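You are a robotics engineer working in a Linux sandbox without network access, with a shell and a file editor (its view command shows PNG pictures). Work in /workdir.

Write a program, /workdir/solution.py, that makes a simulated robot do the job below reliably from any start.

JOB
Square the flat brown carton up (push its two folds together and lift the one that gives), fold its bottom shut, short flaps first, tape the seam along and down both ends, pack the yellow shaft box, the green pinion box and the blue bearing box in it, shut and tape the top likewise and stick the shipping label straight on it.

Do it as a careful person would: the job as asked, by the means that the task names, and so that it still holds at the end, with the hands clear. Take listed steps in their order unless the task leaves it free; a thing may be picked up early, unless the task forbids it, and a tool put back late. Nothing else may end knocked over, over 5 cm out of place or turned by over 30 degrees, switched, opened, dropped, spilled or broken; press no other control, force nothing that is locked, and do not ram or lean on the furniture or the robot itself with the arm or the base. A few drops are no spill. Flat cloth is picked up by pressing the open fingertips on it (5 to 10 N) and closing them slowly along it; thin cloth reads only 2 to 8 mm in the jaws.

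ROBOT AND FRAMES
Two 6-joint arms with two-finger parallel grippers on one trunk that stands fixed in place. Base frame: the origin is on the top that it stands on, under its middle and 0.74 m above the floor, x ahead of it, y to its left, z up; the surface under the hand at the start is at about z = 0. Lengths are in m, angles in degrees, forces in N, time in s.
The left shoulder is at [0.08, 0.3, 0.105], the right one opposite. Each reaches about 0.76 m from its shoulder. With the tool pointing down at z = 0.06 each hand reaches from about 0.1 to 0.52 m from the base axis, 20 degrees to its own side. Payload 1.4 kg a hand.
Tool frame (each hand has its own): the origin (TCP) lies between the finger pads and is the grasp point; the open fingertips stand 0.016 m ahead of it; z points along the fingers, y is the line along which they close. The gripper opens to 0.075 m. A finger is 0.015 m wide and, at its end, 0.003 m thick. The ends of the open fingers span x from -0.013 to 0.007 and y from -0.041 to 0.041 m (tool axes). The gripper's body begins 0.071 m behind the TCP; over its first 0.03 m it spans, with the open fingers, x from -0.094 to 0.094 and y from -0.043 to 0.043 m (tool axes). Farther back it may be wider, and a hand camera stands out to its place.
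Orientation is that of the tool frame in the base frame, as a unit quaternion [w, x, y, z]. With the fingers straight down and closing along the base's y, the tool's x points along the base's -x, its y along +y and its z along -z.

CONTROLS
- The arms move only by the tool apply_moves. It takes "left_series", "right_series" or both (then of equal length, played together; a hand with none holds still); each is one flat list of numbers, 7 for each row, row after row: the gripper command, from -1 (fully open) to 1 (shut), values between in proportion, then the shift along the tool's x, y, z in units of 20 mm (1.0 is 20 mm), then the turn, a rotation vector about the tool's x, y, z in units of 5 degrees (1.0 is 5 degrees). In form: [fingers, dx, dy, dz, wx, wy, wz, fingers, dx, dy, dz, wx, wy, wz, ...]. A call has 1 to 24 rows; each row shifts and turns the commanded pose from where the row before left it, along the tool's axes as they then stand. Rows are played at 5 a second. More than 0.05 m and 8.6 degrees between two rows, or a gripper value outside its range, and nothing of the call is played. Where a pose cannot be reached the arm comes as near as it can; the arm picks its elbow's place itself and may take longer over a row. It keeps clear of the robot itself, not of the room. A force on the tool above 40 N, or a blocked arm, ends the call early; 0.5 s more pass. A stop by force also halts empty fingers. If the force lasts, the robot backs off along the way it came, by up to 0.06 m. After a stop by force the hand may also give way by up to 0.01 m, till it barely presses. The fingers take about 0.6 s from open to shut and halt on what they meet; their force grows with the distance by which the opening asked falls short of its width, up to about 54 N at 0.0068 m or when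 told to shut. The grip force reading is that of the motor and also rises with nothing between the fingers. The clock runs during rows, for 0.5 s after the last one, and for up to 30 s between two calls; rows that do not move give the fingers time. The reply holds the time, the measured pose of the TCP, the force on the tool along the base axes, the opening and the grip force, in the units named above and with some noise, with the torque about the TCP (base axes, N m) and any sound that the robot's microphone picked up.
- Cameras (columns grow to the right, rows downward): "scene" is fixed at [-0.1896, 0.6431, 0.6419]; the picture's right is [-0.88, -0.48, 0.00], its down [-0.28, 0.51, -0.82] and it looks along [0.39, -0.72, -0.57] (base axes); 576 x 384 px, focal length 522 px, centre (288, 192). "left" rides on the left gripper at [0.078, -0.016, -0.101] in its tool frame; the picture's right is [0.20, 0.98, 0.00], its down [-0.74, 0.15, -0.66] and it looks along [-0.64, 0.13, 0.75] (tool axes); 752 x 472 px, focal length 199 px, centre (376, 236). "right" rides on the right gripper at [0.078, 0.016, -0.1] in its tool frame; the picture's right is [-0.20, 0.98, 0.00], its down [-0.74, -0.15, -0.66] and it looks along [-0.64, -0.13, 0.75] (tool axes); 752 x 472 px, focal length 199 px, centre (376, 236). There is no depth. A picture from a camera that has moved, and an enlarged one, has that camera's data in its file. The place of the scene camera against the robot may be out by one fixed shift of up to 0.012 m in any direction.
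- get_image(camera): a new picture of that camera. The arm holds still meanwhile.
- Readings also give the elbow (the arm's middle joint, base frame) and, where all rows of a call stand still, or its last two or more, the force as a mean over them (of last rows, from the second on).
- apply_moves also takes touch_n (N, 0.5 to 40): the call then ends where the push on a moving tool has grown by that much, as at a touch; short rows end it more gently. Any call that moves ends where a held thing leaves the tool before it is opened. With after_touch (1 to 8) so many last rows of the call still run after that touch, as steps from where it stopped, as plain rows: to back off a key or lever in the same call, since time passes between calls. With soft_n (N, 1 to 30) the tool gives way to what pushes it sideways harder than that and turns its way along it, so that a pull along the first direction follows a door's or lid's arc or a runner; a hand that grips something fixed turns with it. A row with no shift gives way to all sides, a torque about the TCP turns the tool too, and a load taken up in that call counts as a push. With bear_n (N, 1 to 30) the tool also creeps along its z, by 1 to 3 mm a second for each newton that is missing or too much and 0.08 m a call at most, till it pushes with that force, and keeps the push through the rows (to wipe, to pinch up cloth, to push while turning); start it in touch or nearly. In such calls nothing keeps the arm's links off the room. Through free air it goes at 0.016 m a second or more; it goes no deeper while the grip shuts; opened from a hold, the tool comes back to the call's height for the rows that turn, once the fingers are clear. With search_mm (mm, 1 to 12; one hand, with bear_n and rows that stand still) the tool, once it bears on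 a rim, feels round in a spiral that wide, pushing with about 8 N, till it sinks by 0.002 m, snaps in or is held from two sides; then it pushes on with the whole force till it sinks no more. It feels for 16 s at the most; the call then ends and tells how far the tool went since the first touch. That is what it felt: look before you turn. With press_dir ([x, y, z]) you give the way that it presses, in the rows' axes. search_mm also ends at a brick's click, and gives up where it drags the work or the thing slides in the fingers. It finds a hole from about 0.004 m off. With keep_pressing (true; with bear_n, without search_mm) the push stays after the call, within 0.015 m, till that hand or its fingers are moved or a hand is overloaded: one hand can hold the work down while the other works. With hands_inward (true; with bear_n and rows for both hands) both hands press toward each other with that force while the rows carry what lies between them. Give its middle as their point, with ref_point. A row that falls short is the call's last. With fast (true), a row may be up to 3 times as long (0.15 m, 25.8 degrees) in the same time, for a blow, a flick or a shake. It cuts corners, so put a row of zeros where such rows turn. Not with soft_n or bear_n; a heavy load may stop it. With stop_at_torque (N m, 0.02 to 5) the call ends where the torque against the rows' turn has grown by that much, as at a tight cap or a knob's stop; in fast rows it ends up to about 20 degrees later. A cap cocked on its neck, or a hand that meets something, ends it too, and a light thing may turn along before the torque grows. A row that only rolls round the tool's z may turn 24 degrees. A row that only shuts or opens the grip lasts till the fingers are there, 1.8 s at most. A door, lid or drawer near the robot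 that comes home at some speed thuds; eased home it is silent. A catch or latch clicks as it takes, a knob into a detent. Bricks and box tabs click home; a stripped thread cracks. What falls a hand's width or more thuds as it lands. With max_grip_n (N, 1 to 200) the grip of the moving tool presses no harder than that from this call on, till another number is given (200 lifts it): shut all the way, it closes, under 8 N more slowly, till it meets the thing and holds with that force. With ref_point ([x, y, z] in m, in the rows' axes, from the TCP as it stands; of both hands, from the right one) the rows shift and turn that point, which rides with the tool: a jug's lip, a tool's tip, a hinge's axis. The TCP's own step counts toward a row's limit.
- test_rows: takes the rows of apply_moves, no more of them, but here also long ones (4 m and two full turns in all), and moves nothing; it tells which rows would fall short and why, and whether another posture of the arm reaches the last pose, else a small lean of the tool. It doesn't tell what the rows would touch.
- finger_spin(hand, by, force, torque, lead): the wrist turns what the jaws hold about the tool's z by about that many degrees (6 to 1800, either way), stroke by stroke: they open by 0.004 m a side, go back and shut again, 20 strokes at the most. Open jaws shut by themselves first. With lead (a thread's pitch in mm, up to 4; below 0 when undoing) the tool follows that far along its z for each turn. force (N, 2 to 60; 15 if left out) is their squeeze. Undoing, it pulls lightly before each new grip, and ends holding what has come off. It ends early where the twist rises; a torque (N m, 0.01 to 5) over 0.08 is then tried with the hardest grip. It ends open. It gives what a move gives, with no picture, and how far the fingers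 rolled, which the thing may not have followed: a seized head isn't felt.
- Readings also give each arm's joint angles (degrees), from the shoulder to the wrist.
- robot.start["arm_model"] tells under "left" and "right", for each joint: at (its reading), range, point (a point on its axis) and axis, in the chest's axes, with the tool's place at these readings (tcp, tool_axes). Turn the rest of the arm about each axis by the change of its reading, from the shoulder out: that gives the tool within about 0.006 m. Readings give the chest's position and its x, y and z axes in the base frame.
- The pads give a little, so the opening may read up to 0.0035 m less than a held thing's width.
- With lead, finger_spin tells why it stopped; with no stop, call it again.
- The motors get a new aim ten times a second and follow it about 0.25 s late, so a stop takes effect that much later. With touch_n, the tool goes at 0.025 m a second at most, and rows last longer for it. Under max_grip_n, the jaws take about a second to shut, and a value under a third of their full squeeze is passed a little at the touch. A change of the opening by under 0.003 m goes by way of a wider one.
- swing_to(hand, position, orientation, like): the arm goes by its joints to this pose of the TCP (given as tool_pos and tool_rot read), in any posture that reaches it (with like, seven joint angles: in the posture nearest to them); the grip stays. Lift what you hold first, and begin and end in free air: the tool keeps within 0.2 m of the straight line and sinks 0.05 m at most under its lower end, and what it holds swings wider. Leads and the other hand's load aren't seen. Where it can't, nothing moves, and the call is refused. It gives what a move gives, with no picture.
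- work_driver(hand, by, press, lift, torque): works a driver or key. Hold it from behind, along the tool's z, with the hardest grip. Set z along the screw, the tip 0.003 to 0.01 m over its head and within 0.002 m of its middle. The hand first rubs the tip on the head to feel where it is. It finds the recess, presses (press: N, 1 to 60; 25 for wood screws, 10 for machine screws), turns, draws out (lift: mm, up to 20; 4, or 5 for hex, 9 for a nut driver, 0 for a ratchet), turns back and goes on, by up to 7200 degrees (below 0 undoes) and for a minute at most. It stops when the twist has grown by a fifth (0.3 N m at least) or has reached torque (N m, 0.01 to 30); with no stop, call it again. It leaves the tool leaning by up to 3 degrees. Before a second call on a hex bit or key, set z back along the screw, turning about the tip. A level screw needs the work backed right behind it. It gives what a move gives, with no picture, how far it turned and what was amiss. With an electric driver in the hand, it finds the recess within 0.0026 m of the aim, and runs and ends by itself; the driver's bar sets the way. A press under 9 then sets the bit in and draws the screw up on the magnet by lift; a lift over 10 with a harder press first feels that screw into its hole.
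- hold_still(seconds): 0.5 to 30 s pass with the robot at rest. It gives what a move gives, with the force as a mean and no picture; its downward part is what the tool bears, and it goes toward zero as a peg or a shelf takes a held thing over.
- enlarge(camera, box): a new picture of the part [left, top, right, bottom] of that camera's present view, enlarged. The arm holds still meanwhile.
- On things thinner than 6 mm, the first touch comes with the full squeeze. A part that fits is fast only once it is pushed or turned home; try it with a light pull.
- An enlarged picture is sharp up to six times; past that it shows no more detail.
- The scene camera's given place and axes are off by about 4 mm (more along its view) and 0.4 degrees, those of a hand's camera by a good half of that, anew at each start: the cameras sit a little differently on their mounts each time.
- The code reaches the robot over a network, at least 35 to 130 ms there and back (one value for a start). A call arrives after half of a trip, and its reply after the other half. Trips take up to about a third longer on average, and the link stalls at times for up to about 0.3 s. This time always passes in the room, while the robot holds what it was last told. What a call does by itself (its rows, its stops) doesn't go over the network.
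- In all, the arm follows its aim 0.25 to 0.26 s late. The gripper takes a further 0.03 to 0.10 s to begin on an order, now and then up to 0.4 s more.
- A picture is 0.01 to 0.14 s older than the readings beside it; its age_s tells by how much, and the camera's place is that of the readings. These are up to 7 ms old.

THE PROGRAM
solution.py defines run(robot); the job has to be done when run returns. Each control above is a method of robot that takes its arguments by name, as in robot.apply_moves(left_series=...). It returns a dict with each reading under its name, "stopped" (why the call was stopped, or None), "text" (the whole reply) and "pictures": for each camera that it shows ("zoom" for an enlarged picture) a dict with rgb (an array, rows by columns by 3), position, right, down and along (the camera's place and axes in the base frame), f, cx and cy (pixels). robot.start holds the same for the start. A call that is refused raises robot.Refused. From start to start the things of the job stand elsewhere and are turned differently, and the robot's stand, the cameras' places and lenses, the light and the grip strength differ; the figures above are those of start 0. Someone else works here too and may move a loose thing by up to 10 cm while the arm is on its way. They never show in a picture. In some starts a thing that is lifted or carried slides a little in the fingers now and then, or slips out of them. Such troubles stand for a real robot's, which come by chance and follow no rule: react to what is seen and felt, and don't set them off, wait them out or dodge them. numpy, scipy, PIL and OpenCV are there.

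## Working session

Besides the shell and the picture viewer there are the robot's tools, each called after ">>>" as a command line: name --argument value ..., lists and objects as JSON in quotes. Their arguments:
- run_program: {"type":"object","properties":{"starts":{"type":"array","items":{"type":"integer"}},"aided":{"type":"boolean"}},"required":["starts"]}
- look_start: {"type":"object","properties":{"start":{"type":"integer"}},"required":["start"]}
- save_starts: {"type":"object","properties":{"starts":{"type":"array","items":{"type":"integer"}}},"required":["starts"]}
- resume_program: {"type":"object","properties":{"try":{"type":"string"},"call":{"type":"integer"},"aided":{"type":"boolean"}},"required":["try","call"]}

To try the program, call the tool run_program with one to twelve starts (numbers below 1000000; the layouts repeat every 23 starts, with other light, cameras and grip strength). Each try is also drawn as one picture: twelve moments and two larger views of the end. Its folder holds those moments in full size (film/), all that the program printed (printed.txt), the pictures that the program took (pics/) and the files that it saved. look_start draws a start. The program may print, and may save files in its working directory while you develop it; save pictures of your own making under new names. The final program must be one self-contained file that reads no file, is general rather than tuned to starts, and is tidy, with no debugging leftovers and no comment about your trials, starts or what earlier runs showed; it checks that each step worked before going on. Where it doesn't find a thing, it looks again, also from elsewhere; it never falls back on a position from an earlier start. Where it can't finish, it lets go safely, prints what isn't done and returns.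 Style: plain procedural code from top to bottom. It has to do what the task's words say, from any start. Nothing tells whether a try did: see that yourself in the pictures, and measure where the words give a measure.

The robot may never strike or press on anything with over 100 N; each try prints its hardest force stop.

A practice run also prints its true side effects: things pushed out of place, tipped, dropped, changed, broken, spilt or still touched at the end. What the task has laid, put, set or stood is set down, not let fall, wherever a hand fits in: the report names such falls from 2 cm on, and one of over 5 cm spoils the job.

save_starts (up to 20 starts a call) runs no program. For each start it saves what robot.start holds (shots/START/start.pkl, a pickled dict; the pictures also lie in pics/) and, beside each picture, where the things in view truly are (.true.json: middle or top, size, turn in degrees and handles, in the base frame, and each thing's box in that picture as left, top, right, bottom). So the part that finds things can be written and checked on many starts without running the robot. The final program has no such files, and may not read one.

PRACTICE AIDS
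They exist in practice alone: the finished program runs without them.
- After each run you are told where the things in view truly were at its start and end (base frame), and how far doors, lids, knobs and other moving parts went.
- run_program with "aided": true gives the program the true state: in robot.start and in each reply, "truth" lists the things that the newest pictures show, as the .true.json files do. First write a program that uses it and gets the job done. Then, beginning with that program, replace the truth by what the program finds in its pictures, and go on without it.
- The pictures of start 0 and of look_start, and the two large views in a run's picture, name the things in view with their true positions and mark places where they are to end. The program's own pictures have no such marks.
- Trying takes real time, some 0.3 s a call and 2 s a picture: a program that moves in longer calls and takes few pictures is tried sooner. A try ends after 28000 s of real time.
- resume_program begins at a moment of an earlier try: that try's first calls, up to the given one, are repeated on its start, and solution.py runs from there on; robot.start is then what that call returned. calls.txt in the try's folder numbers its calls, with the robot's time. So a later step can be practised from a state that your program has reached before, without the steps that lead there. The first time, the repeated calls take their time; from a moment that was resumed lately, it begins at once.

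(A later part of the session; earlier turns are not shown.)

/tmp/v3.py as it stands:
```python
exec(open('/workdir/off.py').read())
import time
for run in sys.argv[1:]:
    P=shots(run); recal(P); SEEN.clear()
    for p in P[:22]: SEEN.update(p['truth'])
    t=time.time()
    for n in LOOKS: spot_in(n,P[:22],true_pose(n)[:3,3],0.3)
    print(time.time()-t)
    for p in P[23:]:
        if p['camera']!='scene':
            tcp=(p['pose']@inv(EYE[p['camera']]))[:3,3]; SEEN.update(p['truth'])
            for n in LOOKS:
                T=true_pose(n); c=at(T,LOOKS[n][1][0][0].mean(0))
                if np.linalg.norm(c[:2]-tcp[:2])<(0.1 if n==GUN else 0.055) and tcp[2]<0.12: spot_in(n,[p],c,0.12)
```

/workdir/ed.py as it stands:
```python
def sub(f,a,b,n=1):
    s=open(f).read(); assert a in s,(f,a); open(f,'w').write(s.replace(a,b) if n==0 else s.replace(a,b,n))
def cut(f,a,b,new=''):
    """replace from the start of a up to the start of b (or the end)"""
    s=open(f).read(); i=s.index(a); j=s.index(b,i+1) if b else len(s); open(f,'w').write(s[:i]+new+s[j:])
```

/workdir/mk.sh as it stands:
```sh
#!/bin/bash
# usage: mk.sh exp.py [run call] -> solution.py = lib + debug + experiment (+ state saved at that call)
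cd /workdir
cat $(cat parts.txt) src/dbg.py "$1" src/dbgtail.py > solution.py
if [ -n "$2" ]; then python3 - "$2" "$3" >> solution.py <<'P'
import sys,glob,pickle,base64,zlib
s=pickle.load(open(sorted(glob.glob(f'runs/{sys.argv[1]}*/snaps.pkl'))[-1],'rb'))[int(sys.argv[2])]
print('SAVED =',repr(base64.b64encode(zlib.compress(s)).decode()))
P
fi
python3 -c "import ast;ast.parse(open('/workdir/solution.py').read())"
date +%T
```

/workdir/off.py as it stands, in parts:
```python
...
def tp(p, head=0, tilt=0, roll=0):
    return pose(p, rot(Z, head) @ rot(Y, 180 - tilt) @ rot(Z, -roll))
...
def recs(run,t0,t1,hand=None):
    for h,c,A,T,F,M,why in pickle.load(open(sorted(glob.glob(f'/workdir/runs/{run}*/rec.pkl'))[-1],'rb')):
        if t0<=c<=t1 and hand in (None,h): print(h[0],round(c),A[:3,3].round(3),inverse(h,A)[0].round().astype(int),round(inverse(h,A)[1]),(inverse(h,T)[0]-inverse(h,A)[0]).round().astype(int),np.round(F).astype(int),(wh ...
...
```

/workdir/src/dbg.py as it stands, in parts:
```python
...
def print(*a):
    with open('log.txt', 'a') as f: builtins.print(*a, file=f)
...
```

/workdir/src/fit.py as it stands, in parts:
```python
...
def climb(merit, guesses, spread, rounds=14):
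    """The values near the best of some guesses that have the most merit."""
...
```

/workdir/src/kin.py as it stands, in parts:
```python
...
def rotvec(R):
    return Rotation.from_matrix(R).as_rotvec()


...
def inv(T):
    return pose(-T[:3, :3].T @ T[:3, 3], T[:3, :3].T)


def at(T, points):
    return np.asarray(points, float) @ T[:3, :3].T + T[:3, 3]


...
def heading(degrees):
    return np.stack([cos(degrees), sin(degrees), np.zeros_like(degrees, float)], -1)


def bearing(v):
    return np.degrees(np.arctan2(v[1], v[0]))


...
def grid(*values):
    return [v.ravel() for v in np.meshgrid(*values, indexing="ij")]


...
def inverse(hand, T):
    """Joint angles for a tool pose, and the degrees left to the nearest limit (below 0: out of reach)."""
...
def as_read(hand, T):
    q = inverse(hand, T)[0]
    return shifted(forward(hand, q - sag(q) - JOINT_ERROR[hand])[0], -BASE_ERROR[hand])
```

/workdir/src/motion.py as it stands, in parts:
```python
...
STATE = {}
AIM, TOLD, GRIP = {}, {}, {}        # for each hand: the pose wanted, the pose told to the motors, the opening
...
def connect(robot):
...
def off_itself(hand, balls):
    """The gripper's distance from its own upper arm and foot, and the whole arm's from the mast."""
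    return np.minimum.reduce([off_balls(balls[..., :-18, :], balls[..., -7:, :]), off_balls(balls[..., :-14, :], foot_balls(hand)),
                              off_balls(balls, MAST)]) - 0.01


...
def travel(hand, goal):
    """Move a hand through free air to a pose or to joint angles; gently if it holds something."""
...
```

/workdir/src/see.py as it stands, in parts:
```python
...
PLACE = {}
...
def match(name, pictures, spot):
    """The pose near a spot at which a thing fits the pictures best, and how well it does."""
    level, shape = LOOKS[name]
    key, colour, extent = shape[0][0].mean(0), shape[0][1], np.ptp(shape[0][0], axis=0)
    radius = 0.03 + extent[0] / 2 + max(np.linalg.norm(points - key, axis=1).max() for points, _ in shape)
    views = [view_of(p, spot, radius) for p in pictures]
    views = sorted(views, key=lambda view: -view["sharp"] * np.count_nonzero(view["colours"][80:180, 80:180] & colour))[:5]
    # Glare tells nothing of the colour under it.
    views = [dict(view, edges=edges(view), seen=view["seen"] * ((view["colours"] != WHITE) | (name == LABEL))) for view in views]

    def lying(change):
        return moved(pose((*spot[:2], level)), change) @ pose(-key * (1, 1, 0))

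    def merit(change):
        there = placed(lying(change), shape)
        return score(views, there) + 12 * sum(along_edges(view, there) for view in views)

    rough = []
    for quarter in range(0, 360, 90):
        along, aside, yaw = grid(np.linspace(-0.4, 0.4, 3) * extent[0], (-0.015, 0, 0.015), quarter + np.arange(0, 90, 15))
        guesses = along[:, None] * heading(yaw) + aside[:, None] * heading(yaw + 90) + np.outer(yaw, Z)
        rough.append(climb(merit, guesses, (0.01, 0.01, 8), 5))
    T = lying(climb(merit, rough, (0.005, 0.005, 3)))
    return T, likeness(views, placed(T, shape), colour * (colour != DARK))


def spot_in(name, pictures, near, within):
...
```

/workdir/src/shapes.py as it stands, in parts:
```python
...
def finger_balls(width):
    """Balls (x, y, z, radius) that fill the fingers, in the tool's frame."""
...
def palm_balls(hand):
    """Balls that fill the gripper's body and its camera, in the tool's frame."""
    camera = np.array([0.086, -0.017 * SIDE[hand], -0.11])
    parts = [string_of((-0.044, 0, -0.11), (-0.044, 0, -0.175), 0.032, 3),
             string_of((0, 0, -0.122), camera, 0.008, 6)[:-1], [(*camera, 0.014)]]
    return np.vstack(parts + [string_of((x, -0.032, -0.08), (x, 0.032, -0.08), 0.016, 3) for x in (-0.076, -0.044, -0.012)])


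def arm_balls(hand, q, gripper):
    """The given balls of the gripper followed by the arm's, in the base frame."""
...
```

View /workdir/v/a.png

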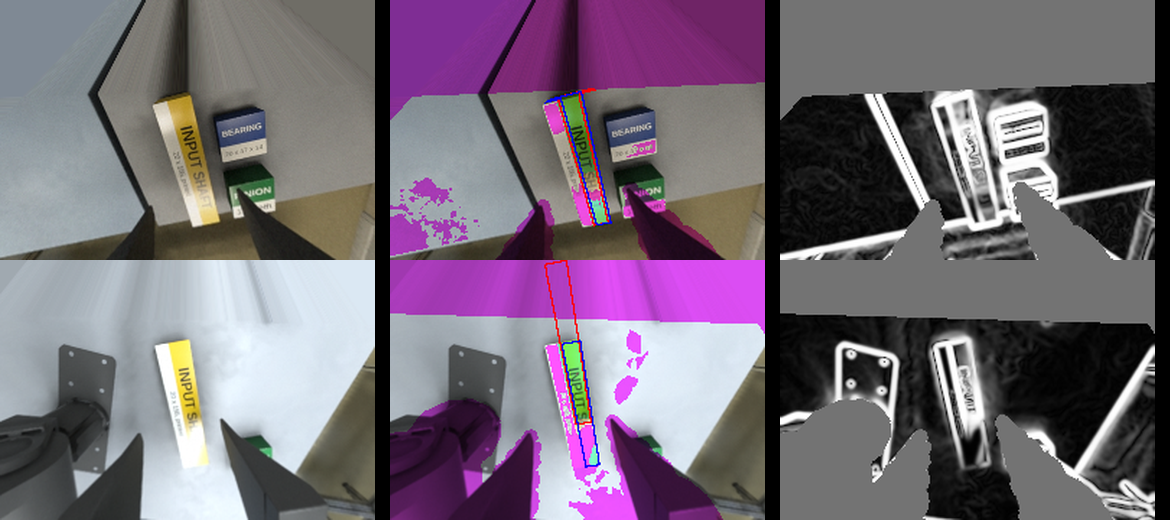

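```bash
cd /workdir && cat > /tmp/e.py <<'E'
exec(open('/workdir/ed.py').read())
cut('src/see.py','    rough = []','    return T, likeness','''    rough = []
    for quarter, along in zip(*grid(range(0, 360, 90), np.linspace(-0.25, 0.25, 3) * extent[0] if extent[0] > 0.15 else 0)):
        more, aside, yaw = grid((-0.015, 0, 0.015), (-0.015, 0, 0.015), quarter + np.arange(0, 90, 10))
        guesses = (along + more)[:, None] * heading(yaw) + aside[:, None] * heading(yaw + 90) + np.outer(yaw, Z)
        rough.append(climb(merit, guesses, (0.008, 0.008, 5), 4))
    if name in PLACE:
        rough.append(np.array([*(at(PLACE[name], key) - spot)[:2], bearing(PLACE[name][:3, 0])]))
    T = lying(max((climb(merit, [guess], (0.005, 0.005, 3), 10) for guess in rough[-1:] + sorted(rough, key=merit)[-3:]), key=merit))
''')
E
python3 /tmp/e.py; sed -i 's/tcp\[2\]<0.12: spot_in/tcp[2]<0.12: PLACE.clear(); spot_in/' /tmp/v3.py; python3 /tmp/v3.py 059_start4 059_start7 059_start11 059_start19 | grep -v calib | sed 's/   saw //; s/ [a-z]* box//; s/\[[^]]*\] //' | paste - - - - - - | sed 's/  */ /g; s/err//g; s/right//g; s/ellow//g; s/reen//g; s/lue//g'
```

```text
y 22 0.86  [-4 0] -2.6	g 22 0.82  [-1 0] -0.3	b 22 0.71  [0 2] 0.5	tape gun 22 0.79  [4 3] 0.1	shipping label 22 0.91  [2 3] -0.3	10.603344202041626
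y  0.62  [-1 4] 0.1	y  0.80  [0 4] 0.0	y  0.72  [-1 3] -0.8	y 22 0.52  [-1 -2] 0.4	y 22 0.61  [-1 -2] 0.1	y 22 0.58  [-2 -3] 0.7
g 22 0.78  [ 2 -2] -0.4	b 22 0.57  [-1 -4] -179.1	tape gun 22 0.75  [ 0 -1] 0.4	shipping label 22 0.92  [-1 -1] -0.0	17.369845867156982	y  0.85  [ 0 -2] 1.3
g  0.81  [-1 -1] 0.8	b  0.77  [ 0 -3] 0.7	b  0.67  [ 0 -4] 0.7	y 22 0.63  [-1 0] -1.0	y 22 0.67  [-1 0] -0.9	g 22 0.84  [-3 -1] -0.5
b 22 0.52  [-1 0] -0.2	tape gun 22 0.76  [-1 1] 0.2	shipping label 22 0.91  [-2 0] -0.0	14.156998634338379	y  0.89  [0 1] 0.2	g  0.59  [-1 -1] 0.4
g  0.80  [-3 -2] 1.1	g  0.60  [-1 -1] 0.7	g  0.78  [-2 -2] 0.8	b  0.80  [-2 2] -0.8	b  0.79  [-1 1] 0.1	tape gun left 0.92  [0 4] 0.4
y  0.80  [ 0 -2] -0.1	y 22 0.64  [-2 4] -0.6	y 22 0.63  [-2 2] -0.5	y 22 0.79  [-2 5] -0.2	g 22 0.84  [-3 -1] -1.5	b 22 0.67  [-2 0] -0.8
tape gun 22 0.73  [1 3] 0.1	shipping label 22 0.87  [0 1] 0.6	16.40784740447998	y  0.86  [-2 0] 1.1	y  0.85  [-2 1] 0.3	y  0.83  [-2 1] 0.2
y  0.88  [-2 0] -0.4	y  0.83  [-1 0] 0.5	y  0.87  [-1 -1] -0.6	b  0.56  [-1 1] -0.5	b  0.56  [-1 0] -1.0	b  0.74  [-2 1] -0.6
tape gun left 0.87  [-1 4] 0.2	y  0.87  [-2 2] 0.6	y  0.92  [-2 2] 0.4	y  0.92  [-2 3] 0.7	y  0.93  [-2 3] 0.7	y  0.91  [-2 3] 0.4
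```

```bash
cd /workdir && grep -h "robot's body" runs/059_start11/log.txt | cut -c1-260 | head -3; grep -l test_rows exp/*.py; python3 - <<'E'
exec(open('/workdir/off.py').read())
recs('059_start11',120,123,'right'); recs('059_start11',133,136,'right'); recs('059_start11',478,481,'left')
E
cat > exp/e32.py <<'E'
def tst(h,T):
    step=inv(TOLD[h])@as_read(h,T)
    return STATE['robot'].test_rows(**{h+'_series':[float(v) for v in (1-GRIP[h]/0.0375,*(step[:3,3]/0.02),*(np.degrees(rotvec(step[:3,:3]))/5))]})
def run(robot):
    connect(robot); h='left'; travel(h,tp((0.25,0.2,0.14),-30)); rng=np.random.default_rng(0); out=[]
    while len(out)<700:
        T=tp((rng.uniform(-0.02,0.24),rng.uniform(0.0,0.42),rng.uniform(0.018,0.07)),rng.uniform(0,360),rng.uniform(0,40),rng.uniform(0,360)); q,m=inverse(h,T)
        if m<3: continue
        o=off_itself(h,arm_balls(h,q,np.vstack([finger_balls(0.075),palm_balls(h)])))
        if not -0.005<o<0.07: continue
        r=tst(h,T); out.append((T,o,r['text']))
        if len(out)<4: print({k:v for k,v in r.items() if k!='truth'})
    pickle.dump(out,open('tests.pkl','wb'))
E
./mk.sh exp/e32.py
```

```text
   TEXT 122 right hand out of reach, approached as far as the arm can: row 4 (row 4: the arm would meet the robot's body; short by 0.006 m and 0.0 degrees)
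   TEXT 135 right hand out of reach, approached as far as the arm can: row 4 (row 4: the arm would meet the robot's body; short by 0.005 m and 0.0 degrees)
   TEXT 480 left hand out of reach, approached as far as the arm can: row 5 (row 5: the arm would meet the robot's body; short by 0.009 m and 0.0 degrees)
exp/e9.py
r 122 [ 0.161 -0.207  0.039] [ 60 -27 145  62   0  72] 26 [0 0 0 0 0 0] [0 1 1] out of reach
r 135 [ 0.162 -0.206  0.037] [ 61 -26 145  61   0  71] 27 [0 0 0 0 0 0] [0 1 1] out of reach
l 479 [0.221 0.092 0.069] [-14 -10 167 -37 -67  30] 8 [ 1  1  1  2 -2 -1] [-4  8  0] 
l 480 [0.204 0.112 0.065] [ -9 -14 168 -22 -73  22] 7 [0 0 0 0 0 0] [ 1 -1  0] out of reach
03:46:14
```

>>> run_program --starts '[3]' --aided true

```text
start 3: the program ran to its end; ended at 41 s after 701 calls; force stops 0; side effects: none; picture: runs/060_start3/film.png
truly, at the start (base frame, m): flat brown carton middle [0.235, 0.205, 0.002], turned 90.0 degrees; yellow shaft box middle [0.204, -0.114, 0.017], turned -123.0 degrees; flat brown carton inside top [0.28, 0.205, 0.089], turned 90.0 degrees; green pinion box middle [0.093, -0.133, 0.015], turned -151.0 degrees; blue bearing box middle [0.205, 0.026, 0.01], turned -106.0 degrees; shipping label middle [0.092, 0.6, 0.075], turned 90.0 degrees; flat brown carton back bottom flap middle [0.329, 0.375, 0.012], turned to 0.0 degrees (shut 90.0, open 0.0); flat brown carton front bottom flap middle [0.329, 0.205, 0.002], turned to 0.0 degrees (shut 90.0, open 0.0); flat brown carton left bottom flap middle [0.325, 0.17, 0.009], turned to 0.0 degrees (shut 90.0, open 0.0); flat brown carton back wall middle [0.235, 0.375, 0.012], turned to 178.0 degrees (shut 90.0, open 0.0); flat brown carton left wall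 middle [0.235, 0.17, 0.009], turned to 2.0 degrees (shut 90.0, open 0.0); flat brown carton back top flap middle [0.141, 0.375, 0.012], turned to 0.0 degrees (shut 90.0, open 0.0); flat brown carton front top flap middle [0.141, 0.205, 0.002], turned to 0.0 degrees (shut 90.0, open 0.0); flat brown carton left top flap middle [0.145, 0.17, 0.009], turned to 0.0 degrees (shut 90.0, open 0.0); red tape gun middle [0.28, 0.686, 0.029], turned -82.0 degrees
truly, at the end (base frame, m): flat brown carton middle [0.235, 0.205, 0.002], turned 90.0 degrees; yellow shaft box middle [0.204, -0.114, 0.017], turned -123.0 degrees; green pinion box middle [0.093, -0.133, 0.015], turned -151.0 degrees; blue bearing box middle [0.205, 0.026, 0.01], turned -106.0 degrees; shipping label middle [0.092, 0.6, 0.075], turned 90.0 degrees; flat brown carton left wall middle [0.235, 0.17, 0.009], turned to 2.0 degrees (shut 90.0, open 0.0); flat brown carton left bottom flap middle [0.325, 0.17, 0.009], turned to 0.0 degrees (shut 90.0, open 0.0); flat brown carton front bottom flap middle [0.329, 0.205, 0.002], turned to 0.0 degrees (shut 90.0, open 0.0); flat brown carton left top flap middle [0.145, 0.17, 0.009], turned to 0.0 degrees (shut 90.0, open 0.0); flat brown carton front top flap middle [0.141, 0.205, 0.002], turned to 0.0 degrees (shut 90.0, open 0.0); flat brown carton back wall middle [0.235, 0.375, 0.012], turned to 178.0 degrees (shut 90.0, open 0.0); flat brown carton back bottom flap middle [0.329, 0.375, 0.012], turned to 0.0 degrees (shut 90.0, open 0.0); flat brown carton back top flap middle [0.141, 0.375, 0.012], turned to 0.0 degrees (shut 90.0, open 0.0); leaflet middle [-0.159, 0.24, 0.133], turned 90.0 degrees; label feeder middle [0.059, 0.6, 0.038], turned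 90.0 degrees
truly, parts that move: flat brown carton back bottom flap turns from 90 (shut) to 0 (open) degrees: 0 at the start, 0 to 0 on the way, 0 at the end; flat brown carton front bottom flap turns from 90 (shut) to 0 (open) degrees: 0 at the start, 0 to 0 on the way, 0 at the end; flat brown carton left bottom flap turns from 90 (shut) to 0 (open) degrees: 0 at the start, 0 to 0 on the way, 0 at the end; flat brown carton back wall turns from 90 (shut) to 0 (open) degrees: 178 at the start, 178 to 178 on the way, 178 at the end; flat brown carton left wall turns from 90 (shut) to 0 (open) degrees: 2 at the start, 2 to 2 on the way, 2 at the end; flat brown carton back top flap turns from 90 (shut) to 0 (open) degrees: 0 at the start, 0 to 0 on the way, 0 at the end; flat brown carton front top flap turns from 90 (shut) to 0 (open) degrees: 0 at the start, 0 to 0 on the way, 0 at the end; flat brown carton left top flap turns from 90 (shut) to 0 (open) degrees: 0 at the start, 0 to 0 on the way, 0 at the end
```

```bash
cd /workdir && cat parts.txt && wc -l src/*.py && cat mk.sh
```

```text
src/kin.py src/shapes.py src/motion.py src/pictures.py src/calibrate.py src/fit.py src/see.py src/carton.py src/steps.py src/tape.py src/label.py
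   40 src/aid.py
   78 src/calibrate.py
  172 src/carton.py
  126 src/dbg.py
   28 src/dbgtail.py
  128 src/fit.py
  181 src/kin.py
   67 src/label.py
  387 src/motion.py
   92 src/pictures.py
  200 src/see.py
  116 src/shapes.py
  179 src/steps.py
  161 src/tape.py
 1955 total
#!/bin/bash
# usage: mk.sh exp.py [run call] -> solution.py = lib + debug + experiment (+ state saved at that call)
cd /workdir
cat $(cat parts.txt) src/dbg.py "$1" src/dbgtail.py > solution.py
if [ -n "$2" ]; then python3 - "$2" "$3" >> solution.py <<'P'
import sys,glob,pickle,base64,zlib
s=pickle.load(open(sorted(glob.glob(f'runs/{sys.argv[1]}*/snaps.pkl'))[-1],'rb'))[int(sys.argv[2])]
print('SAVED =',repr(base64.b64encode(zlib.compress(s)).decode()))
P
fi
python3 -c "import ast;ast.parse(open('/workdir/solution.py').read())"
date +%T
```

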